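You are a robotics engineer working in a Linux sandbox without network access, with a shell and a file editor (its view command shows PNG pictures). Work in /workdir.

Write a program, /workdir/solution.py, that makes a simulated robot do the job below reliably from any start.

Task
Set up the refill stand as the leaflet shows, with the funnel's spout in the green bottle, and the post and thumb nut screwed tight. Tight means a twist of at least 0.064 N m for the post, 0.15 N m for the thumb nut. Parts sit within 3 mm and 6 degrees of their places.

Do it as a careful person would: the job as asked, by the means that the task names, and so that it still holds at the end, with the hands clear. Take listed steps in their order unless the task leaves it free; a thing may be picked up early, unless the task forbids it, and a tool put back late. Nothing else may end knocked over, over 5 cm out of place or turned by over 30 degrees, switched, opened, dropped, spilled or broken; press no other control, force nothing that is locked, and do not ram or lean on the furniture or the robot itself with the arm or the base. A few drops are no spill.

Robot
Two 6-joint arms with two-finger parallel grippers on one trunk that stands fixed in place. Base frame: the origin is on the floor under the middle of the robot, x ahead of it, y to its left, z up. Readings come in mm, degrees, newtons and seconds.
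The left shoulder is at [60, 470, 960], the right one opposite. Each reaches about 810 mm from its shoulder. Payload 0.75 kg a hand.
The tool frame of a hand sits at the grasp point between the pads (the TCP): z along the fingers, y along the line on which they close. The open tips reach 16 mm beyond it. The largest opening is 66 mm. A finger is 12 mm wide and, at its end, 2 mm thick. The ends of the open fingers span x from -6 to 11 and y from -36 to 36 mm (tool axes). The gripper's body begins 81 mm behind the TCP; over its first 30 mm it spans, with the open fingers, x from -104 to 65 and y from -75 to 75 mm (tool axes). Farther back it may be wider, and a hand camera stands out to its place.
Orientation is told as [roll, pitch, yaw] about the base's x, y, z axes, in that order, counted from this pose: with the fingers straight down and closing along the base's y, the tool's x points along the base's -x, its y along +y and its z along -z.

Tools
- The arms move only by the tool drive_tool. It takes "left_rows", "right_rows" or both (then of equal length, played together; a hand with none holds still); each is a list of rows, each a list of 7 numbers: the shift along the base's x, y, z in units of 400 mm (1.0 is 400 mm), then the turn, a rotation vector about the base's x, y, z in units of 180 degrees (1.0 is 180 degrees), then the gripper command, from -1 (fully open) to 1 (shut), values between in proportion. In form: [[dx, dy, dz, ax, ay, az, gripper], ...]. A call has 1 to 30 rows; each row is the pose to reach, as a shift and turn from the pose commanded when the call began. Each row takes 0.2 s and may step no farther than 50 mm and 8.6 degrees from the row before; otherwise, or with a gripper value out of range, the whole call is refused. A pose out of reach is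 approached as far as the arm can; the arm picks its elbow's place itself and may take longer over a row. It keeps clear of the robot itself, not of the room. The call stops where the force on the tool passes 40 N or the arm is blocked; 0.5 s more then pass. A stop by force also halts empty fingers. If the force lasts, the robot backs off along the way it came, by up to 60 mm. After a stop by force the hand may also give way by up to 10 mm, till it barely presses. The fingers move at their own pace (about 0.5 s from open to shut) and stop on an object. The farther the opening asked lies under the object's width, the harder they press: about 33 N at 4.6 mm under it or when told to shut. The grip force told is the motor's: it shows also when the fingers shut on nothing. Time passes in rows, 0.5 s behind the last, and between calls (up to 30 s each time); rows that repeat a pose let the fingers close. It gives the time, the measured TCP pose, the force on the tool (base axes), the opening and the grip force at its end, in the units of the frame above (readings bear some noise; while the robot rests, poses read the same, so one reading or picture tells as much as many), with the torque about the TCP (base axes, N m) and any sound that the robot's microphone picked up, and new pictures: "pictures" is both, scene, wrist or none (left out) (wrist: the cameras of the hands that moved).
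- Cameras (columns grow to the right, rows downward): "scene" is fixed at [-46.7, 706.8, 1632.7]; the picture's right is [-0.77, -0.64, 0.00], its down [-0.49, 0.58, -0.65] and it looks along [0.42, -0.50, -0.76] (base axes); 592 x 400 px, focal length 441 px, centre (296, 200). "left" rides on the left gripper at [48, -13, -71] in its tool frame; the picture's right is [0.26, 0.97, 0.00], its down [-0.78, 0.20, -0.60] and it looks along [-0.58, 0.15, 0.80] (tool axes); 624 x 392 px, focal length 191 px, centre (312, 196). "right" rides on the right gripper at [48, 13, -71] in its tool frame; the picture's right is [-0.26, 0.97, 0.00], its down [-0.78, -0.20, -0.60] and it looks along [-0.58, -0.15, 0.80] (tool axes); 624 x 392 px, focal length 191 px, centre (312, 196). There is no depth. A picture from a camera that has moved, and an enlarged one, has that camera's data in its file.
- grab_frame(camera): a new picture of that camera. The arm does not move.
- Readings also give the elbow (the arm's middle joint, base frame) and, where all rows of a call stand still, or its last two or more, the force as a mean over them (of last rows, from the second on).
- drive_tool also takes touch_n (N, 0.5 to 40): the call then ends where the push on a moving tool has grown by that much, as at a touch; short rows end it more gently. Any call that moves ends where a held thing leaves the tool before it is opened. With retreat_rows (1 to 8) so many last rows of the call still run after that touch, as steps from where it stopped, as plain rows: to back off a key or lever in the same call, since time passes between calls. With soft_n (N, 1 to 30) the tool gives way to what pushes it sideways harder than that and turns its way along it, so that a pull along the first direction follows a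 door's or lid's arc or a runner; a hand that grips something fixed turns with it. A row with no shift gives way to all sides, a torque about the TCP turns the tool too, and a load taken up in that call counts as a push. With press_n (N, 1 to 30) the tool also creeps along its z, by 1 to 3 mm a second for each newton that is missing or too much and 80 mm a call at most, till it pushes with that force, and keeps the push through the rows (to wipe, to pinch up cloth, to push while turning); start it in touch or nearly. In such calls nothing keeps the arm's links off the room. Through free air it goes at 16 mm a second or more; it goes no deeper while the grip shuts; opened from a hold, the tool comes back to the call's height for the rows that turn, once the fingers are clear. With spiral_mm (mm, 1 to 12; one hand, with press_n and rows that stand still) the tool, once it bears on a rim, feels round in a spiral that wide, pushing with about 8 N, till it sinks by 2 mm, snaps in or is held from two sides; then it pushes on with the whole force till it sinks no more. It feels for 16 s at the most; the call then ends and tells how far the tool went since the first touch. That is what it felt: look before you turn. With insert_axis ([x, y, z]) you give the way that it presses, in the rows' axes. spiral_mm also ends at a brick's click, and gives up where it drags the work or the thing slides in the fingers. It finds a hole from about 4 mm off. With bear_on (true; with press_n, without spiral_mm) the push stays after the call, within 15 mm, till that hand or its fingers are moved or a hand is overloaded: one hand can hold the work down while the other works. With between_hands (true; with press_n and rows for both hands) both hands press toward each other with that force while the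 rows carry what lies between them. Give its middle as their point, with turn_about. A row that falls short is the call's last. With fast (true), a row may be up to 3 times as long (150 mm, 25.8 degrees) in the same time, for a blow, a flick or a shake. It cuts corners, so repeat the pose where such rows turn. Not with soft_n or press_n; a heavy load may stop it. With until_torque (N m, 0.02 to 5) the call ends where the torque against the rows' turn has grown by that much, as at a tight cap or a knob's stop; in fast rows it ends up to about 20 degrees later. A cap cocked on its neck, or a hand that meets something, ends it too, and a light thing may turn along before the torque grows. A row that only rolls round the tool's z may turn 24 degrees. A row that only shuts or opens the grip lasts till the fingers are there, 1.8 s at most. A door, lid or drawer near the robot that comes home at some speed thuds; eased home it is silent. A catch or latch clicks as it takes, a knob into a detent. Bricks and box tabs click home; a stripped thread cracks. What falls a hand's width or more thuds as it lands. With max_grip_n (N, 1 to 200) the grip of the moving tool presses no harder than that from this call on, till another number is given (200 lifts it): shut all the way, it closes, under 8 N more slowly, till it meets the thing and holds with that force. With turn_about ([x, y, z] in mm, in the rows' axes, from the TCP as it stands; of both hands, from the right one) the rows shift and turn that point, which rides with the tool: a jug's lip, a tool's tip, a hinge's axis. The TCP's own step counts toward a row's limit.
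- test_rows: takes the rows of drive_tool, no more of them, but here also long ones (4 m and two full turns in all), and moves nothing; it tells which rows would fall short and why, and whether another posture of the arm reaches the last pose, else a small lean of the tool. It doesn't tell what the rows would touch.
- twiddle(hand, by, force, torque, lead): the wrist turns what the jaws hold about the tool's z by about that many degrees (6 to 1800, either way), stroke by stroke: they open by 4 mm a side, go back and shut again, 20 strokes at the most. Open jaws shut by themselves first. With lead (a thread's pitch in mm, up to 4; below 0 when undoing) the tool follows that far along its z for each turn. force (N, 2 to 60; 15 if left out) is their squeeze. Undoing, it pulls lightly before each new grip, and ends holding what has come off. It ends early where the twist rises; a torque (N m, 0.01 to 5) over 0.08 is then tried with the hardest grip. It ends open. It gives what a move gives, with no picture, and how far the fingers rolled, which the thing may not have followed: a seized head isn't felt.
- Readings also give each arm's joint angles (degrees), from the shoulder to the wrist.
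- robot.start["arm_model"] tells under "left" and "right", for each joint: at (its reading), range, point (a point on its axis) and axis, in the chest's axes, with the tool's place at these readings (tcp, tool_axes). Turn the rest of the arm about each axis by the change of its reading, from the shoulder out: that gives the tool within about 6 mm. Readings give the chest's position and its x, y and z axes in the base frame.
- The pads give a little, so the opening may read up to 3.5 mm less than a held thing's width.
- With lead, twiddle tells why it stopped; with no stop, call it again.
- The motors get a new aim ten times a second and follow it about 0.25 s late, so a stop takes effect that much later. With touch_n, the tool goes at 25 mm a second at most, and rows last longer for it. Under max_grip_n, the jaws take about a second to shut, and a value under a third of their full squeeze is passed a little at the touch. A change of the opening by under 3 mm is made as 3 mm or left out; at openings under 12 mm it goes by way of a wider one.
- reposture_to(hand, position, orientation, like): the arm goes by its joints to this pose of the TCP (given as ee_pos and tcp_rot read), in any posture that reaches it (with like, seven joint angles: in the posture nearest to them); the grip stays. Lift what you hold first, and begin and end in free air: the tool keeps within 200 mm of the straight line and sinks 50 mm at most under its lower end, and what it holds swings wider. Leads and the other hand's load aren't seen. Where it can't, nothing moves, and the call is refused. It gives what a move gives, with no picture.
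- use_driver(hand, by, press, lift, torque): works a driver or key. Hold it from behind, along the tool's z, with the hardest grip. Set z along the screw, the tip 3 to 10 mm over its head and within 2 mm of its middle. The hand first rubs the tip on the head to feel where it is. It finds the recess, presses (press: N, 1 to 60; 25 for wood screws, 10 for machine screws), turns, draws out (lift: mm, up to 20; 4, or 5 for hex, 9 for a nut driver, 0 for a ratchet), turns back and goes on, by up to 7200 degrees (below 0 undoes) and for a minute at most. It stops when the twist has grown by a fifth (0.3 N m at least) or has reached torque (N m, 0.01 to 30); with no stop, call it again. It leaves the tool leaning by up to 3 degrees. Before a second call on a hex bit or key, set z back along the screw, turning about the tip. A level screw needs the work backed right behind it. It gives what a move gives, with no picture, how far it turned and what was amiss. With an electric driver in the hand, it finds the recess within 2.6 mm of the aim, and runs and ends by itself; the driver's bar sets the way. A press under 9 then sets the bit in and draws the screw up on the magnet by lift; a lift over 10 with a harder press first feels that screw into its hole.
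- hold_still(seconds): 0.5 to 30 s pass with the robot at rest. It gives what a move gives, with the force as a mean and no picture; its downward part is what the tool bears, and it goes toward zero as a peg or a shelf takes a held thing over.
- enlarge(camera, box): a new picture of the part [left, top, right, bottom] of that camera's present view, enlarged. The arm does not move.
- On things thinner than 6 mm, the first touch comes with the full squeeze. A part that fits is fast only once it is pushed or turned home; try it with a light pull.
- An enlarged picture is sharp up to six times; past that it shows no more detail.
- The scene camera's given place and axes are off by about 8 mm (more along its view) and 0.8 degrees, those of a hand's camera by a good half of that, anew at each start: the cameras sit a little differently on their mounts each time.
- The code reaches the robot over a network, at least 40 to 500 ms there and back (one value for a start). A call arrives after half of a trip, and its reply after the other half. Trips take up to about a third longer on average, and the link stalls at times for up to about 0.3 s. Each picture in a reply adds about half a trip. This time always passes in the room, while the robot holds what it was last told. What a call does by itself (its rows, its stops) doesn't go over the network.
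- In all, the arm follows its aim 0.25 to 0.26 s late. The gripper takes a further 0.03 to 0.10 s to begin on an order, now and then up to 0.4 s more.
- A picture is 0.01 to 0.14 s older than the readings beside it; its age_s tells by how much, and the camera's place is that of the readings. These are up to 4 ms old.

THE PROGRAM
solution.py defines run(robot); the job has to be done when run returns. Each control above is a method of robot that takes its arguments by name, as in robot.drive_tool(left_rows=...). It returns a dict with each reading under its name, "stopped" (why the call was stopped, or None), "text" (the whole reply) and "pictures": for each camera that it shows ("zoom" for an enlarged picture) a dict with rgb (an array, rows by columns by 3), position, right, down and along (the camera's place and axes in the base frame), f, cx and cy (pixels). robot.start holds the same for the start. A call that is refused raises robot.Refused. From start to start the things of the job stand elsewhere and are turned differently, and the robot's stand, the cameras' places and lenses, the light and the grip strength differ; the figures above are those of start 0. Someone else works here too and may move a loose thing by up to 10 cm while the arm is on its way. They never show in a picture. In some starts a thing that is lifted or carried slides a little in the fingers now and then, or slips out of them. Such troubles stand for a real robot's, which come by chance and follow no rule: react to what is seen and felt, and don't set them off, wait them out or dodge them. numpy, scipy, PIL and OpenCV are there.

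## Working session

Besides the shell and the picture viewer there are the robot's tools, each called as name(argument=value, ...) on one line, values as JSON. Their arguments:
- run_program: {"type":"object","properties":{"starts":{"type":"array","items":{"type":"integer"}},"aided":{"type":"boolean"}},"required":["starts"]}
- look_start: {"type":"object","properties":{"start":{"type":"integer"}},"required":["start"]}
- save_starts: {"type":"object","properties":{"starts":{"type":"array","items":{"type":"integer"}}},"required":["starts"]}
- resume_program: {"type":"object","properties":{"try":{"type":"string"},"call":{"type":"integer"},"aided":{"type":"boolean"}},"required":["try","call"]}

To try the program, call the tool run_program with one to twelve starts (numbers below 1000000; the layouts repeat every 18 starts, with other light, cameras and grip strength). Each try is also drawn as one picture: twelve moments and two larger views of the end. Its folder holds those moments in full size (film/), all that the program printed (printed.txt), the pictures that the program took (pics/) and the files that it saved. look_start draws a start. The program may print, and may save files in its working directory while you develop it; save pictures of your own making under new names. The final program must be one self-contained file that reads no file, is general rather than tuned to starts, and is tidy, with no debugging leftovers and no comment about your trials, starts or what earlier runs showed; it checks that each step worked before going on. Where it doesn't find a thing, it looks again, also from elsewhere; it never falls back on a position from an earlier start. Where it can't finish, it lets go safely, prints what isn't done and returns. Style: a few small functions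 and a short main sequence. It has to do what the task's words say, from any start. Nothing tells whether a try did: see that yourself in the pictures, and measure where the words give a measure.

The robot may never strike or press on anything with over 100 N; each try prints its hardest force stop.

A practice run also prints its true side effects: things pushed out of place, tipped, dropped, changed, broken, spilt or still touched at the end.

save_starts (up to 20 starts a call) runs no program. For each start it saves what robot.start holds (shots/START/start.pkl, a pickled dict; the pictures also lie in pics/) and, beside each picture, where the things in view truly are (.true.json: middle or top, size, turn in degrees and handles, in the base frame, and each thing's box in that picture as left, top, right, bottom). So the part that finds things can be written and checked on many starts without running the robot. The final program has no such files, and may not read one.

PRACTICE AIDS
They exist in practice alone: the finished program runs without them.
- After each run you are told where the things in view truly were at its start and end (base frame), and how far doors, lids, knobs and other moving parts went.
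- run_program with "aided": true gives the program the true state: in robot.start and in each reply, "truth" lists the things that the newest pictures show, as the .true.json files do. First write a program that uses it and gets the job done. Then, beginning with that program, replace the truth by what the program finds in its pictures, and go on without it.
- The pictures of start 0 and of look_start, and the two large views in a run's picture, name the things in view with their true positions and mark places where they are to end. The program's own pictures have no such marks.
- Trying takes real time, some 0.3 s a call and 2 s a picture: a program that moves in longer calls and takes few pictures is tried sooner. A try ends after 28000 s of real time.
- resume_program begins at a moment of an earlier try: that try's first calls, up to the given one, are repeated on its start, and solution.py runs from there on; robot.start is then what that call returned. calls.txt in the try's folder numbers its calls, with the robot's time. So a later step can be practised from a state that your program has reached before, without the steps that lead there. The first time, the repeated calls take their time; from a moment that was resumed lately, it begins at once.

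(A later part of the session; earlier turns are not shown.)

```bash
cd /workdir && cat src/a_kin.py src/b_shapes.py src/c_vision.py
```

```text
"""Sets up the refill stand. Lengths are in mm, angles in degrees, poses are 4 x 4 matrices."""
import collections
import itertools

import cv2
import numpy as np
from scipy.optimize import least_squares
from scipy.spatial import ConvexHull, cKDTree
from scipy.spatial.transform import Rotation as Rot

norm = np.linalg.norm


def note(*words):
    pass


class Trouble(Exception):
    """A step did not work out; tells why, and which thing should be looked for anew."""


# ---------------------------------------------------------------- poses and the arms' kinematics

UP = np.array([0., 0., 1.])
DOWN = np.diag([-1., 1., -1.])
SHOULDER = {'left': np.array([60., 470., 960.]), 'right': np.array([60., -470., 960.])}
MIRROR = {'left': np.array([-1, 1, 1, -1, 1, -1]), 'right': np.ones(6)}
UPPER, BEND, FORE, HAND = 305.85, 11.23, 300., 199.8
Q_MIN = np.array([-170, -95, 30, -165, 16, -165.])
Q_MAX = np.array([170, 65, 165, 165, 120, 165.])


def turn(vector):
    return Rot.from_rotvec(vector, degrees=True).as_matrix()


def rz(a):
    c, s = np.cos(np.radians(a)), np.sin(np.radians(a))
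    return np.array([[c, -s, 0], [s, c, 0], [0, 0, 1]])


def ry(a):
    c, s = np.cos(np.radians(a)), np.sin(np.radians(a))
    return np.array([[c, 0, s], [0, 1, 0], [-s, 0, c]])


def pose(p=(0, 0, 0), R=np.eye(3)):
    T = np.eye(4)
    T[:3, :3], T[:3, 3] = R, p
    return T


def inv(T):
    return pose(-T[:3, :3].T @ T[:3, 3], T[:3, :3].T)


def apply(T, points):
    return np.asarray(points) @ T[:3, :3].T + T[:3, 3]


def shift(T, d):
    return pose(T[:3, 3] + d, T[:3, :3])


def nudge(T, d):
    return pose(T[:3, 3] + d[:3], turn(d[3:]) @ T[:3, :3])


def between(A, B):
    return np.r_[B[:3, 3] - A[:3, 3], Rot.from_matrix(B[:3, :3] @ A[:3, :3].T).as_rotvec(degrees=True)]


def carry(J, lever):
    """The motions J (six rows) as they are felt at the end of a lever."""
    return np.vstack([J[:3] + np.radians(np.cross(J[3:].T, lever)).T, J[3:]])


def bearing(v):
    return np.degrees(np.arctan2(v[1], v[0]))


def angle(a, b):
    return np.degrees(np.arccos(np.clip(a @ b / norm(a) / norm(b), -1, 1)))


def swing(a, b):
    """The least turn that takes direction a to b."""
    axis = np.cross(a, b)
    return turn(axis / (norm(axis) + 1e-12) * angle(a, b))


def wrap(a):
    return (a + 180) % 360 - 180


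def aim(azimuth, tilt=0):
    """A tool that points down, its fingers swung by tilt toward azimuth and its camera on the other side."""
    return rz(azimuth) @ ry(180 - tilt)


def links(side, q):
    """The elbow's and the wrist's places, the tool's pose and the joints' axes."""
    base = rz(q[0])
    elbow = SHOULDER[side] + base @ ry(q[1] + BEND)[:, 2] * UPPER
    fore = base @ ry(q[1] + q[2])
    wrist = elbow + fore[:, 2] * FORE
    rolled = fore @ rz(q[3])
    R = rolled @ ry(q[4]) @ rz(q[5])
    axes = np.array([UP, base[:, 1], base[:, 1], fore[:, 2], rolled[:, 1], R[:, 2]])
    return elbow, wrist, pose(wrist + R[:, 2] * HAND, R), axes


def forward(side, q):
    return links(side, q)[2]


def jacobian(side, q):
    """The tool's motion per degree of each joint, and the share of the arm's weight that each joint bears."""
    elbow, wrist, T, axes = links(side, q)
    pivots = np.array([SHOULDER[side], SHOULDER[side], elbow, wrist, wrist, wrist])
    masses = np.array([(SHOULDER[side] + elbow) / 2, (elbow + wrist) / 2, wrist + T[:3, 2] * 80])
    levers = np.array([(masses[k:] - p).sum(0) for k, p in zip((0, 0, 1, 2, 2, 2), pivots)])
    load = (np.cross(UP, levers) * axes).sum(1) / 600
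    return np.hstack([np.radians(np.cross(axes, T[:3, 3] - pivots)), axes]).T, load


def inverse(side, T):
    """The joint angles for a tool pose; out of reach, those of the stretched arm."""
    w = T[:3, 3] - T[:3, 2] * HAND - SHOULDER[side]
    c = np.clip((w @ w - UPPER ** 2 - FORE ** 2) / (2 * UPPER * FORE), -1, 1)
    bend = np.arccos(c)
    lean = np.arctan2(np.hypot(w[0], w[1]), w[2]) - np.arctan2(FORE * np.sin(bend), UPPER + FORE * c)
    q = np.degrees([np.arctan2(w[1], w[0]), lean, bend]) + [0, -BEND, BEND]
    M = (rz(q[0]) @ ry(q[1] + q[2])).T @ T[:3, :3]
    wrist = np.arctan2(M[1, 2], M[0, 2]), np.arccos(np.clip(M[2, 2], -1, 1)), np.arctan2(M[2, 1], -M[2, 0])
    return np.r_[q, np.degrees(wrist)]


def leeway(q):
    """How far the joint nearest to the end of its useful range is from it."""
    return min((q - Q_MIN).min(), (Q_MAX - q).min())


# ---------------------------------------------------------------- the shapes of the things and of the hand

TABLE, BOARD = 750., 6.
STUD, RECESS = -50., 28.


def lathe(*profile, x=0., y=0.):
    """A body of revolution; the profile is a run of (radius, height)."""
    return 'lathe', np.array([x, y, 0.]), np.array(profile, float)


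def box(x0, x1, y0, y1, z0, z1, bevel=0.5):
    return 'box', np.array([[x0, y0, z0], [x1, y1, z1]], float), bevel


SHAPES = {
    'post board': [box(-95, 95, -105, 105, 0, 6, 2.4),
                   lathe((12, 6), (10.4, 6), (10.4, 50.4), (7.4, 50.8), (7.4, 6), x=-45, y=65)],
    'funnel board': [box(-105, 105, -105, 105, 0, 6, 2.4),
                     lathe((22, 6), (20.2, 6), (20.2, 61.3), (15.4, 61.3), (15.4, 6), x=55, y=60)],
    'leaflet': [box(0, 1.5, -210, 210, 0, 297)],
    'foot': [box(-85, 85, -50, 50, 0, 16, 1.8),
             lathe((6, 16.5), (3.9, 16.5), (3.9, 29.3), (3, 30.3), (0, 30.3), x=STUD),
             lathe((40, 16), (31.3, 16), (29.8, 14.5), (29.8, 10), (0, 10), x=RECESS)],
    'post': [lathe((0, 0), (6, 0), (6, 143.4), (5.4, 144), (4, 144), (4, 165), (3, 166), (0, 166))],
    'sleeve': [lathe((6.5, 0), (11, 0), (11, 117.4), (10.4, 118), (7.5, 118), (6.5, 117), (6.5, 0))],
    'cup': [lathe((0, 0), (28, 0), (29, 1), (29, 23.3), (28.3, 24), (20.9, 24), (19.6, 22.7), (19.6, 4), (0, 4))],
    'bottle': [lathe((0, 0), (17, 0), (19, 2), (19, 78.5), (18.6, 79.9), (9.7, 80.2), (9.7, 92), (7.9, 91.7),
                     (7.9, 70), (0, 70))],
    'ring arm': [lathe((6.4, 0), (13.3, 0), (14, 0.7), (14, 29.4), (13.4, 30), (6.4, 29.5), (6.4, 0)),
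                 lathe((15.5, 0), (23, 0), (23, 10), (15.5, 10), (15.5, 0), x=RECESS - STUD),
                 box(12, 57, -8, 8, 0, 11.3)],
    'thumb nut': [lathe((4.3, 0), (14, 0), (14, 13.2), (13.2, 14), (5.1, 14), (4.3, 13.2), (4.3, 0))],
    'funnel': [lathe((0, 0), (3.8, 0), (4.6, 22), (14.8, 38), (14.8, 46), (16.8, 46), (29, 70), (29, 84),
                     (26.6, 83.5), (26.6, 70.3), (13, 48), (0, 30))],
    'strainer': [lathe((0, 0), (25, 0), (26.1, 1.1), (26.1, 9.5), (29, 9.5), (29, 21), (25, 21), (23.9, 19.9),
                       (23.9, 2), (22, 2), (22, 1), (0, 1))],
    'lid': [lathe((0, 0), (23.3, 0), (23.3, 6), (29, 6), (29, 10), (7, 10), (7, 17), (9, 18), (9, 27.5), (8.5, 28),
                  (0, 28))],
}
BOARDS = 'post board', 'funnel board'

FINGER_EDGES = np.array([[(-1.6, -0.07, 16), (-23, 5.85, -45)], [(-1.6, -0.07, 16), (8.4, 0, 16.1)],
                         [(8.15, 2.03, 16), (14.2, 15.11, -14)]])
FINGER = [np.array([(-2, 0, 16), (8.5, 0, 16), (8.5, 2, 16), (-2, 2, 16), (-23.5, 5.8, -46), (15.5, 17, -18),
                    (17.5, 5, -46), (-17, 5, -70), (17.5, 5, -62)]),
          np.array([(15.5, 16, -16), (17.5, 30, -24), (18.5, 38, -32), (18.5, 39, -42), (18.5, 30, -62),
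                    (17.5, 5, -62), (-17, 5, -70), (-17, 35, -38)])]
PALM = [np.array(list(itertools.product(*span)), float) for span in (
    [(-24, 34), (-76, 76), (-101, -78)], [(-115, 0), (-25, 25), (-140, -93)], [(30, 66), (-26, 26), (-90, -63)],
    [(-40, 40), (-40, 40), (-230, -95)])]


def surface(shape, step):
    """Points all over a shape, about step apart."""
    out = []
    for kind, a, b in shape:
        if kind == 'box':
            out += itertools.product(*(np.linspace(lo, hi, int((hi - lo) / step) + 2) for lo, hi in a.T))
            continue
        for p, q in zip(b, b[1:]):
            for r, z in np.linspace(p, q, int(norm(q - p) / step) + 1, endpoint=False):
                around = np.linspace(0, 2 * np.pi, 4 * int(1.6 * r / step + 1), endpoint=False)
                out += list(a + np.c_[r * np.cos(around), r * np.sin(around), z + 0 * around])
    return np.array(out)


SKIN = {name: surface(shape, 20 if name == 'leaflet' else 8) for name, shape in SHAPES.items()}


# ---------------------------------------------------------------- edges in pictures

def lathe_edges(profile, eye, step):
    run = np.diff(profile, axis=0)
    length = norm(run, axis=1)
    normal = run[:, ::-1] * [1, -1] / length[:, None]
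    away, toward = np.hypot(eye[0], eye[1]) + 1e-6, np.arctan2(eye[1], eye[0])
    out = []
    for k, (r, z) in enumerate(profile):
        a = np.linspace(0, 2 * np.pi, max(10, int(2 * np.pi * r / step)) * (r > 0), endpoint=False)
        sides = normal[max(k - 1, 0):k + 1]
        facing = np.outer(away * np.cos(a - toward) - r, sides[:, 0]) + (eye[2] - z) * sides[:, 1] > 0
        outline = facing[:, 0] != facing[:, -1]
        keep = outline | (facing.all(1) & (sides[0] @ sides[-1] < 0.9))
        c, s, (wide, high) = np.cos(a[keep]), np.sin(a[keep]), sides.mean(0) * 0.2
        out.append(np.c_[r * c, r * s, z + 0 * c, -s, c, 0 * c, wide * c, wide * s, high + 0 * c, outline[keep]])
    for k, (nr, nz) in enumerate(normal):
        c = (nr * profile[k, 0] + nz * (profile[k, 1] - eye[2])) / (nr * away) if nr > 0.05 else 2
        if abs(c) < 1:
            n = int(length[k] / step) + 1
            r, z = (profile[k] + np.outer((np.arange(n) + 0.5) / n, run[k])).T
            for a in toward + np.arccos(c) * np.array([-1, 1]):
                radial = np.array([np.cos(a), np.sin(a), 0])
                rest = np.r_[(radial * run[k, 0] + UP * run[k, 1]) / length[k], (radial * nr + UP * nz) * 0.2, 1]
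                out.append(np.c_[np.outer(r, radial) + np.outer(z, UP), np.tile(rest, (n, 1))])
    return np.vstack(out)


def box_edges(corners, bevel, eye, step):
    out = [np.zeros((0, 10))]
    for along, a, b in itertools.product(range(3), (0, 1), (0, 1)):
        i, j = (along + 1) % 3, (along + 2) % 3
        p, sign, bulge = np.zeros((3, 3))
        sign[i], sign[j], p[i], p[j] = 2 * a - 1, 2 * b - 1, corners[a, i], corners[b, j]
        p -= sign * bevel
        sight = (eye - p) * sign
        if (sight[i] > 0) != (sight[j] > 0):
            lo, hi = corners[:, along] + [bevel + 1, -bevel - 1]
            n = int(abs(hi - lo) / step) + 1
            bulge[i], bulge[j] = abs(sight[j]), abs(sight[i])
            points = np.tile(p + sign * bulge * bevel / norm(bulge), (n, 1))
            points[:, along] = lo + (hi - lo) * (np.arange(n) + 0.5) / n
            out.append(np.c_[points, np.tile(np.r_[np.eye(3)[along], sign * 0.8, 1], (n, 1))])
    return np.vstack(out)


def edges(name, eye, step):
    """A thing's edges as seen from eye. A row holds a point, its tangent, a hair outward and 1 for an outline."""
    return np.vstack([lathe_edges(b, eye - a, step) + np.r_[a, np.zeros(7)] if kind == 'lathe'
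                      else box_edges(a, b, eye, step) for kind, a, b in SHAPES[name]])


def lathe_hit(profile, eye, rays):
    best = np.full(len(rays), np.inf)
    flat, cross = (rays[:, :2] ** 2).sum(1), rays[:, :2] @ eye[:2]
    near = np.nonzero(eye[:2] @ eye[:2] - cross ** 2 / flat < profile[:, 0].max() ** 2)[0]
    if len(near):
        flat, cross, dz = flat[near, None], cross[near, None], rays[near, 2:]
        (r0, z0), (widen, rise) = profile[:-1].T, np.diff(profile, axis=0).T
        rise = np.where(rise == 0, 0.01, rise)
        slope = widen / rise
        at = r0 + slope * (eye[2] - z0)
        A, B, C = flat - (slope * dz) ** 2, cross - at * slope * dz, eye[:2] @ eye[:2] - at ** 2
        root = B * B - A * C
        t = (-B + np.sqrt(np.abs(root)) * np.array([-1, 1])[:, None, None]) / A
        share = (eye[2] + t * dz - z0) / rise
        t[(root < 0) | (share < 0) | (share > 1) | (t < 0)] = np.inf
        best[near] = t.min((0, 2))
    return best


def first_hit(name, T, eye, rays):
    """How far along each ray, in ray lengths, the thing at pose T is first met."""
    eye, rays = apply(inv(T), eye), rays @ T[:3, :3]
    rays, best = np.where(np.abs(rays) < 1e-9, 1e-9, rays), np.inf
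    for kind, a, b in SHAPES[name]:
        if kind == 'box':
            core = a + np.array([[0.4], [-0.4]]) * b - [[0, 0, 0], [0, 0, 6 * (name == 'foot')]]
            t = (core[:, None] - eye) / rays
            enter, leave = t.min(0).max(1), t.max(0).min(1)
            best = np.minimum(best, np.where((enter < leave) & (enter > 0), enter, np.inf))
        else:
            best = np.minimum(best, lathe_hit(b, eye - a, rays))
    return best


def sample(image, uv):
    uv = uv.astype(np.float32)
    return cv2.remap(image, uv[..., 0], uv[..., 1], cv2.INTER_LINEAR, borderMode=cv2.BORDER_REPLICATE)


class Picture:
    """A hand camera's picture, with the motor angles at which it was taken."""

    def __init__(self, shot, side, motors):
        self.rgb, self.side, self.motors = shot['rgb'], side, motors
        self.soft = cv2.GaussianBlur(np.sqrt(self.rgb.astype(np.float32) + 6) * 16, (0, 0), 0.7)
        self.f, self.centre = shot['f'], np.array([shot['cx'], shot['cy']]) - 0.5
        self.size = np.array(self.rgb.shape[1::-1])
        self.free, self.shares = np.ones(self.rgb.shape[:2], np.uint8), None

    def pixels(self, local):
        return self.centre + self.f * local[..., :2] / np.maximum(local[..., 2:], 1e-3)

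    def shows(self, uv, margin=3):
        inside = ((uv > margin) & (uv < self.size - 1 - margin)).all(-1)
        at = np.clip(uv, 0, self.size - 1).round().astype(int)
        return inside & (self.free[at[..., 1], at[..., 0]] > 0)

    def mask_fingers(self, mount, gap):
        for side, hull in itertools.product((-1, 1), FINGER):
            uv = self.pixels(apply(inv(mount), (hull + [0, gap / 2, 0]) * [1, side, 1]))
            cv2.fillConvexPoly(self.free, cv2.convexHull(np.clip(uv, -2e4, 2e4).round().astype(np.int32)), 0)
        self.free = cv2.erode(self.free, np.ones((3, 3), np.uint8), iterations=2 + int(self.f / 300))
        return self

    def peaks(self, uv, normal, reach):
        """Where, within reach pixels across each edge point, the colour steps, and how clearly."""
        line = uv[:, None] + normal[:, None] * np.arange(-reach - 1, reach + 2)[:, None]
        colour = sum(sample(self.soft, line + k * normal[:, None, ::-1] * [1.5, -1.5]) for k in (-1, 0, 1)) / 3
        step = colour[:, 2:] - colour[:, :-2]
        grey = step.mean(2, keepdims=True)
        strength = np.sqrt(grey[..., 0] ** 2 + 2 * ((step - grey) ** 2).sum(2)) * self.shows(line[:, 1:-1], 1)
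        a, b, c = strength[:, :-2], strength[:, 1:-1], strength[:, 2:]
        peak = (b > a) & (b >= c) & (a > 0) & (c > 0)
        offset = np.arange(1 - reach, reach) + 0.5 * (a - c) / np.minimum(a - 2 * b + c, -1e-6) * peak
        return offset, peak * np.clip((b - 4) / 16, 0, 1) * (0.6 + 0.4 * np.minimum(b / 60, 1))


def visible_edges(pic, camera, name, world):
    """The edges of a thing that a picture should show, and their normals in it; world holds all poses."""
    T, eye = world[name], camera[:3, 3]
    e = edges(name, apply(inv(T), eye), max(0.6, 4 * norm(eye - apply(T, SKIN[name].mean(0))) / pic.f))
    local = inv(camera) @ T
    p = apply(local, e[:, :3])
    e = e[(p[:, 2] > 15) & pic.shows(pic.pixels(p))]
    for other in world:
        if len(e):
            rays = apply(T, e[:, :3] + e[:, 6:9]) - eye
            e = e[first_hit(other, world[other], eye, rays) > 1 - 0.5 / norm(rays, axis=1)]
    d = pic.pixels(apply(local, e[:, :3] + 0.1 * e[:, 3:6])) - pic.pixels(apply(local, e[:, :3]))
    return e, d[:, ::-1] * [1, -1] / (norm(d, axis=1, keepdims=True) + 1e-9)


def finger_outline(pic, mount, gap):
    """Points on the fingers' outlines, their pixels and their outward normals there."""
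    line = np.repeat([0, 1, 2], (30, 8, 20))
    share = np.r_[np.linspace(.06, .94, 30), np.linspace(.2, .8, 8), np.linspace(.08, .92, 20)][:, None]
    run = (FINGER_EDGES[:, 1] - FINGER_EDGES[:, 0])[line]
    outward = np.array([(-.3, -1, 0), (0, -.5, 1), (1, 1, 0)])[line]
    P, run, outward = (np.vstack([v * [1, -1, 1], v])
                       for v in (FINGER_EDGES[line, 0] + run * share + [0, gap / 2, 0], run, outward))
    uv, ahead, out = (pic.pixels(apply(inv(mount), P + d)) for d in (0, run / 100, outward))
    normal = (ahead - uv)[:, ::-1] * [1, -1]
    return P, uv, normal * (np.sign((normal * (out - uv)).sum(1)) / norm(normal, axis=1))[:, None]


def find_mount(pics, gap, nominal):
    """The camera's true pose in the tool frame, from the open fingers, and the share of their outline found."""
    P, _, normal = finger_outline(pics[0], nominal, gap)
    shifts = np.mgrid[-12:13, -12:13, -12:13].reshape(3, -1).T
    uv, grey = pics[0].pixels(apply(inv(nominal), P - shifts[:, None])), pics[0].soft.mean(2)
    contrast = sample(grey, uv + 2 * normal) - sample(grey, uv - 2 * normal)
    d = np.r_[shifts[np.clip(contrast, -25, 25).sum(1).argmax()], 0., 0, 0]
    for width in (1., .6, .4, .3, .2, .2):
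        seen = []
        for pic in pics:
            P, uv, normal = finger_outline(pic, nudge(nominal, d), gap)
            offset, w = pic.peaks(uv, normal, 20)
            w = w * np.exp(-0.5 * (offset / np.hypot(width * pic.f / 90, 0.7)) ** 2)
            ok, place = w.sum(1) > 0.2, (uv * normal).sum(1) + (w * offset).sum(1) / (w.sum(1) + 1e-9)
            seen.append((pic, P[ok], normal[ok], place[ok]))
        d = least_squares(lambda v: np.concatenate([v / [3, 3, 3, .3, .3, .3]] + [
            (pic.pixels(apply(inv(nudge(nominal, v)), P)) * n).sum(1) - at for pic, P, n, at in seen]),
            d, loss='soft_l1').x
    return nudge(nominal, d), len(seen[0][1]) / len(uv)
```

```bash
cd /workdir && cat src/d_belief.py src/e_arm.py
```

```text
# ---------------------------------------------------------------- where the things and the hands truly are

LIKE, SURE = 0.45, 0.62
WANDER = np.array([.6, .6, .6, .13, .13, .13])
ARM_SPREAD = np.r_[1.5, 1.5, 1.5, 3.5, 2, 4, .4, 1.5, 2.5, 2.5, 6, 6, 5, .4, .4, 1.5, WANDER]


def true_tool(side, motors, errors):
    """The tool's pose at these motor angles, and how it moves with the arm's errors.

    The errors are the joints' offsets, their sag, the base's shift and lean, the hand's length and a local rest."""
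    load = jacobian(side, motors)[1]
    q = motors + errors[:6] + load * np.r_[0, errors[6:10], 0]
    J, T = jacobian(side, q)[0], forward(side, q)
    base = carry(np.eye(6)[:, :5], T[:3, 3] - SHOULDER[side])
    B = np.c_[J, (J * load)[:, 1:5], base, np.r_[T[:3, 2], 0, 0, 0], np.eye(6)]
    return nudge(T, B[:, 10:] @ errors[10:]), B


class Belief:
    """A Kalman filter over both arms' errors and the poses of all things; a thing may ride on a hand or a thing."""

    def __init__(self):
        spreads = {**{side: ARM_SPREAD for side in SHOULDER}, **{name: np.ones(6) for name in SHAPES}}
        ends = np.cumsum([len(s) for s in spreads.values()])
        self.slot = {name: np.arange(end - len(s), end) for (name, s), end in zip(spreads.items(), ends)}
        self.x, self.P = np.zeros(ends[-1]), np.diag(np.concatenate(list(spreads.values())) ** 2)
        self.anchor, self.motors, self.mount, self.looked_at = {}, {}, {}, {}

    def __contains__(self, name):
        return name in SHOULDER or name in self.anchor and self.anchor[name][0] in (None, *SHOULDER, *self.anchor)

    def __getitem__(self, name):
        return self.locate(name)[0]

    def world(self):
        return {name: self[name] for name in self.anchor if name in self}

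    def locate(self, name, motors=None):
        """The pose of a thing or a hand, and how it moves with the state."""
        J, k = np.zeros((6, len(self.x))), self.slot[name]
        if name in SHOULDER:
            T, J[:, k] = true_tool(name, self.motors[name] if motors is None else motors, self.x[k])
            return T, J
        parent, local = self.anchor[name]
        base, J = self.locate(parent) if parent else (np.eye(4), J)
        T = base @ nudge(local, self.x[k])
        J = carry(J, T[:3, 3] - base[:3, 3])
        J[:, k] = np.kron(np.eye(2), base[:3, :3])
        return T, J

    def camera(self, pic):
        (T, J), mount = self.locate(pic.side, pic.motors), self.mount[pic.side]
        return T @ mount, carry(J, T[:3, :3] @ mount[:3, 3])

    def put(self, name, T, spread, parent=None):
        """Starts a thing anew at T; the spread is along and about its parent's axes."""
        k = self.slot[name]
        self.anchor[name] = parent, inv(self[parent]) @ T if parent else T
        self.x[k] = self.P[k] = self.P[:, k] = 0
        self.P[k, k] = np.square(spread)

    def move(self, name, T):
        """Moves a thing, and what rides on it, without changing how sure its pose is."""
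        parent, local = self.anchor[name]
        self.x[self.slot[name]] = between(local, inv(self[parent]) @ T if parent else T)

    def loosen(self, name, spread):
        k = self.slot[name][-6:]
        self.P[k, k] += np.square(spread)

    def state(self):
        return self.x.copy(), self.P.copy(), dict(self.anchor)

    def restore(self, state):
        self.x, self.P, self.anchor = state[0].copy(), state[1].copy(), dict(state[2])

    def age(self, side):
        """Lets an arm's local error wander by as much as the arm has moved since its last look."""
        k, moved = self.slot[side][-6:], norm(self.motors[side] - self.looked_at.get(side, 0))
        kept = 0.97 * np.exp(-moved / 50)
        self.x[k] *= kept
        self.P[k] *= kept
        self.P[:, k] *= kept
        self.loosen(side, WANDER * np.sqrt(1 - kept ** 2))
        self.looked_at[side] = self.motors[side]

    def motors_for(self, side, T):
        """The motor angles that truly bring the tool to T."""
        errors, q = self.x[self.slot[side]], inverse(side, T)
        B = true_tool(side, q - errors[:6], errors)[1]
        q = inverse(side, nudge(T, -B[:, 10:] @ errors[10:])) - errors[:6]
        return q - jacobian(side, q)[1] * np.r_[0, errors[6:10], 0]


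def middle(belief, name):
    return apply(belief[name], SKIN[name].mean(0))


class Trace:
    """A thing's edges in one picture, with the colour steps near each."""

    def __init__(self, belief, pic, name, world, camera):
        self.pic, self.name = pic, name
        self.e, self.normal = visible_edges(pic, camera[0], name, world)
        if len(self.e):
            self.at, D, self.scale = self.project(belief.locate(name), camera)
            self.doubt = np.sqrt(((D @ belief.P) * D).sum(1).mean()) / self.scale

    def project(self, thing, camera):
        """How far along their normals the edges lie, how that moves with the state, and the pixels per mm."""
        (T, J), (C, Jc) = thing, camera
        P = apply(T, self.e[:, :3])
        local = apply(inv(C), P)
        z, self.uv = local[:, 2:], self.pic.pixels(local)
        d = self.pic.f / z * np.c_[self.normal, -(self.normal * local[:, :2]).sum(1) / z[:, 0]] @ C[:3, :3].T
        D = np.c_[d, np.radians(np.cross(P - T[:3, 3], d))] @ (J - carry(Jc, T[:3, 3] - C[:3, 3]))
        return (self.uv * self.normal).sum(1), D, self.pic.f / np.median(z)

    def gather(self, width):
        offset, self.weight = self.pic.peaks(self.uv, self.normal, int(min(2.5 * width * self.scale, 70)) + 4)
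        self.place, self.width = self.at[:, None] + offset, width

    def pull(self, belief, camera, narrowing):
        """The normal equations by which the colour steps pull on the state."""
        at, D, scale = self.project(belief.locate(self.name), camera)
        width, miss = max(0.2, self.width * narrowing) * scale, self.place - at[:, None]
        w = self.weight * np.exp(-0.5 * (miss / np.hypot(width, 0.7)) ** 2)
        total = w.sum(1) + 1e-9
        self.found = total / (total + 0.15)
        W = self.found * (0.5 + 0.5 * self.e[:, 9]) / (0.25 + 0.25 * width ** 2) / max(1, len(at) / 50)
        return D.T @ (D * W[:, None]), D.T @ (W * (w * miss).sum(1) / total)


def fit(belief, pics, names, widest=16):
    """Updates the belief till the things' edges lie on the pictures'; gives each one's share of outline found."""
    prior, info = belief.x.copy(), np.linalg.inv(belief.P)
    for stage in range(5):
        world, cameras = belief.world(), {p: belief.camera(p) for p in pics}
        traces = [t for t in (Trace(belief, p, n, world, cameras[p]) for p in pics for n in names) if len(t.e) > 5]
        for t in traces:
            t.gather(min(1.3 * t.doubt + 0.3, widest) / 3 ** stage)
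        last = all(t.width < 0.5 for t in traces)
        for narrowing in np.geomspace(1, 0.33, 5):
            H, g, cameras = info.copy(), info @ (prior - belief.x), {p: belief.camera(p) for p in pics}
            for t in traces:
                dH, dg = t.pull(belief, cameras[t.pic], narrowing)
                H, g = H + dH, g + dg
            belief.x += np.linalg.solve(H, g) * (1 if last else 1.3)
        if last:
            break
    belief.P = np.linalg.inv(H)
    found = {n: np.concatenate([t.found[t.e[:, 9] > 0] for t in traces if t.name == n] + [[]]) for n in names}
    return {n: f.mean() for n, f in found.items() if len(f) >= 15}


def observe(belief, pics, names, widest=16):
    """Like fit, but what does not look as it should is left out of the update."""
    before, names = belief.state(), [n for n in names if n in belief]
    scores = fit(belief, pics, names, widest)
    good = [n for n in scores if scores[n] > LIKE]
    if len(good) < len(scores):
        belief.restore(before)
        scores.update(fit(belief, pics, good, widest))
    return scores
# ---------------------------------------------------------------- moving an arm

FRICTION = np.array([.15, .6, .42, .22, .2, .05])
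GRIP = 20


def read_pose(reply, side):
    return pose(reply[side + '_ee_pos'], Rot.from_euler('xyz', reply[side + '_tcp_rot'], degrees=True).as_matrix() @ DOWN)


def steps(A, B, mm, deg):
    """The poses of a straight move from A to B."""
    d = between(A, B)
    n = int(max(norm(d[:3]) / mm, norm(d[3:]) / deg)) + 1
    return [nudge(A, d * (i + 1) / n) for i in range(n)]


class Arm:
    """An arm that is told true poses. Each joint's aim leads it by its droop and by its friction band."""

    def __init__(self, robot, belief, side):
        self.robot, self.belief, self.side = robot, belief, side
        self.grip, self.held, self.width, self.calibrated = -1., None, 0, False
        self.droop, self.slack = np.zeros(6), np.zeros(6)
        self.resume(robot.start)
        shot = robot.start['pictures'][side]
        U, _, V = np.linalg.svd(np.column_stack([shot['right'], shot['down'], shot['along']]))
        belief.mount[side] = inv(read_pose(robot.start, side)) @ pose(shot['position'], U @ V)

    @property
    def tool(self):
        return self.belief[self.side]

    def take(self, reply):
        self.q = self.belief.motors[self.side] = inverse(self.side, read_pose(reply, self.side))
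        self.gap, self.reply = reply[self.side + '_finger_gap'], reply

    def resume(self, reply):
        """Carries on after a call that left the commanded pose wherever it ended."""
        self.take(reply)
        self.sent = forward(self.side, self.q + self.droop + FRICTION * self.slack)

    def must(self, done):
        if not done:
            raise Trouble('the %s arm was stopped' % self.side)

    def pause(self):
        self.take(self.robot.hold_still(seconds=0.5))

    def send(self, poses, **options):
        """Commands these poses; false if the arm was stopped on the way."""
        while poses:
            rows = [[*between(self.sent, T) / np.repeat([400, 180], 3), self.grip] for T in poses[:30]]
            try:
                reply = self.robot.drive_tool(**{self.side + '_rows': rows}, **options)
            except self.robot.Refused as refusal:
                raise Trouble('a move was refused: %s' % refusal)
            self.take(reply)
            self.sent, poses = poses[:30][-1], poses[30:]
            if reply['stopped']:
                self.resume(reply)
                return False
        return True

    def play(self, path, free=True, share=1.):
        """Runs through these motor angles. Only a move in free air teaches the droop."""
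        start, last, slack, poses = self.q, self.q, self.slack, [self.sent]
        for q in path:
            slack, last = np.clip(slack + (q - last) / 0.05, -1, 1), q
            lead = self.droop + FRICTION * (self.slack + share * (slack - self.slack))
            poses += steps(poses[-1], forward(self.side, q + lead), 49, 8.4)
        done = self.send(poses[1:] + poses[-1:])
        if done and free:
            lead = inverse(self.side, self.sent) - self.q
            self.slack = np.where(np.abs(self.q - start) > 0.3, slack, np.clip((lead - self.droop) / FRICTION, -1, 1))
            self.droop = lead - FRICTION * self.slack
        else:
            self.slack = slack
        return done

    def ease(self):
        """Stops pressing."""
        self.play([self.q], free=False)

    def line(self, T, mm=20, free=True):
        return self.play([self.belief.motors_for(self.side, P) for P in steps(self.tool, T, mm, 6)], free)

    def settle(self, point, target, within=0.6, tries=8):
        """Brings a point of the tool's frame onto a target by the three large joints, which move most finely."""
        weight = np.array([1, 1, 0.4])
        for _ in range(tries):
            miss = (target - apply(self.tool, point)) * weight
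            if norm(miss) < within:
                break
            J = carry(jacobian(self.side, self.q)[0], self.tool[:3, :3] @ point)[:3, :3] * weight[:, None]
            change = 0.8 * np.linalg.solve(J.T @ J + 0.5 * np.eye(3), J.T @ miss)
            self.must(self.play([self.q + np.r_[change, 0, 0, 0]], share=0.6))
        return norm((target - apply(self.tool, point)) * weight)

    def reach(self, T, within):
        """Goes straight to T and insists on getting there."""
        droop = self.droop
        self.must(self.line(T, mm=10))
        if norm(T[:3, 3] - self.tool[:3, 3]) > 12 or self.settle(np.zeros(3), T[:3, 3], within, 4) > 3.5:
            self.droop = droop
            note('short by', between(self.tool, T))
            raise Trouble('something is in the way of the %s hand' % self.side)

    def shove(self, start, direction, length):
        """Pushes along a line from the pose start, step by step; gives how far the tool got."""
        droop, gone = self.droop, 0
        for _ in range(length // 10 + 4):
            moved = self.line(shift(start, min(gone + 12, length) * direction), mm=6)
            gone, lag = (self.tool[:3, 3] - start[:3, 3]) @ direction, forward(self.side, self.q + self.droop - droop)
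            note('shove', gone, between(shift(start, gone * direction), self.tool), between(self.tool, lag)[:3], self.reply[self.side + '_force'])
            if not moved or gone > length - 3 or norm(between(self.tool, lag)[:3]) > 55:
                break
        self.droop = droop
        self.line(shift(self.tool, 4 * UP - 8 * direction), mm=6)
        return gone

    def fingers(self, gap, **options):
        grip, self.grip = self.grip, float(np.clip(1 - gap / 33, -1, 1))
        if grip != self.grip or options:
            self.send([self.sent], **options)

    def squeeze(self, force):
        """Shuts the fingers; gives the width of what they hold."""
        self.fingers(0, max_grip_n=force)
        self.pause()
        return self.gap

    def roll(self, to, move=np.zeros(3), **options):
        """Turns the last joint to this angle, while the tool shifts by move; false if it was stopped."""
        by = to - inverse(self.side, self.sent)[5]
        shares = np.linspace(0, 1, int(abs(by) / 23) + 2)[1:]
        return self.send([shift(self.sent @ pose(R=rz(by * s)), s * move) for s in shares], **options)

    def tighten(self, twist):
        """Turns on in small steps till this twist is felt or the fingers slip; gives the largest twist."""
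        felt = []
        while len(felt) < 9 and max(felt, default=0) < twist:
            self.roll(inverse(self.side, self.sent)[5] + 7)
            self.pause()
            felt.append(self.reply[self.side + '_moment'][2])
        note('twist', np.array(felt))
        return max(felt)

    def travel(self, T, extra=()):
        if all(board in self.belief for board in BOARDS):
            return self.must(self.play(plan_way(self, T, extra)))
        if self.tool[2, 3] < 1000:
            self.must(self.line(shift(self.tool, (1040 - self.tool[2, 3]) * UP), mm=40))
        self.must(self.play(joint_steps(self.q, self.belief.motors_for(self.side, T))))

    def shots(self, *spots):
        """A wide picture and one enlarged on each spot, a (place, radius)."""
        self.pause()
        wide = Picture(self.robot.grab_frame(camera=self.side)['pictures'][self.side], self.side, self.q)
        pics, camera = [wide], self.belief.camera(wide)[0]
        for place, radius in spots:
            local = apply(inv(camera), place)
            half = np.clip(wide.f * radius / max(local[2], 1), 33, 130) * wide.size / wide.size[1]
            centre = np.clip(wide.pixels(local), half, wide.size - half)
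            corners = [int(v) for v in np.r_[centre - half, centre + half]]
            pics.append(Picture(self.robot.enlarge(camera=self.side, box=corners)['pictures']['zoom'], self.side, self.q))
        return pics

    def pictures(self, *spots):
        return [pic.mask_fingers(self.belief.mount[self.side], self.gap) for pic in self.shots(*spots)]

    def look(self, *spots):
        """Updates the belief from new pictures; gives how well each thing in view looks as it should."""
        self.pics = self.pictures(*spots)
        self.belief.age(self.side)
        return observe(self.belief, self.pics, [n for n in self.belief.anchor if n != 'leaflet'])

    def calibrate(self):
        """Finds, once, how the camera sits on the hand."""
        if not self.calibrated:
            pics = self.shots((self.tool[:3, 3], 45))
            self.belief.mount[self.side], found = find_mount(pics, self.gap, self.belief.mount[self.side])
            self.calibrated = found > 0.7
```

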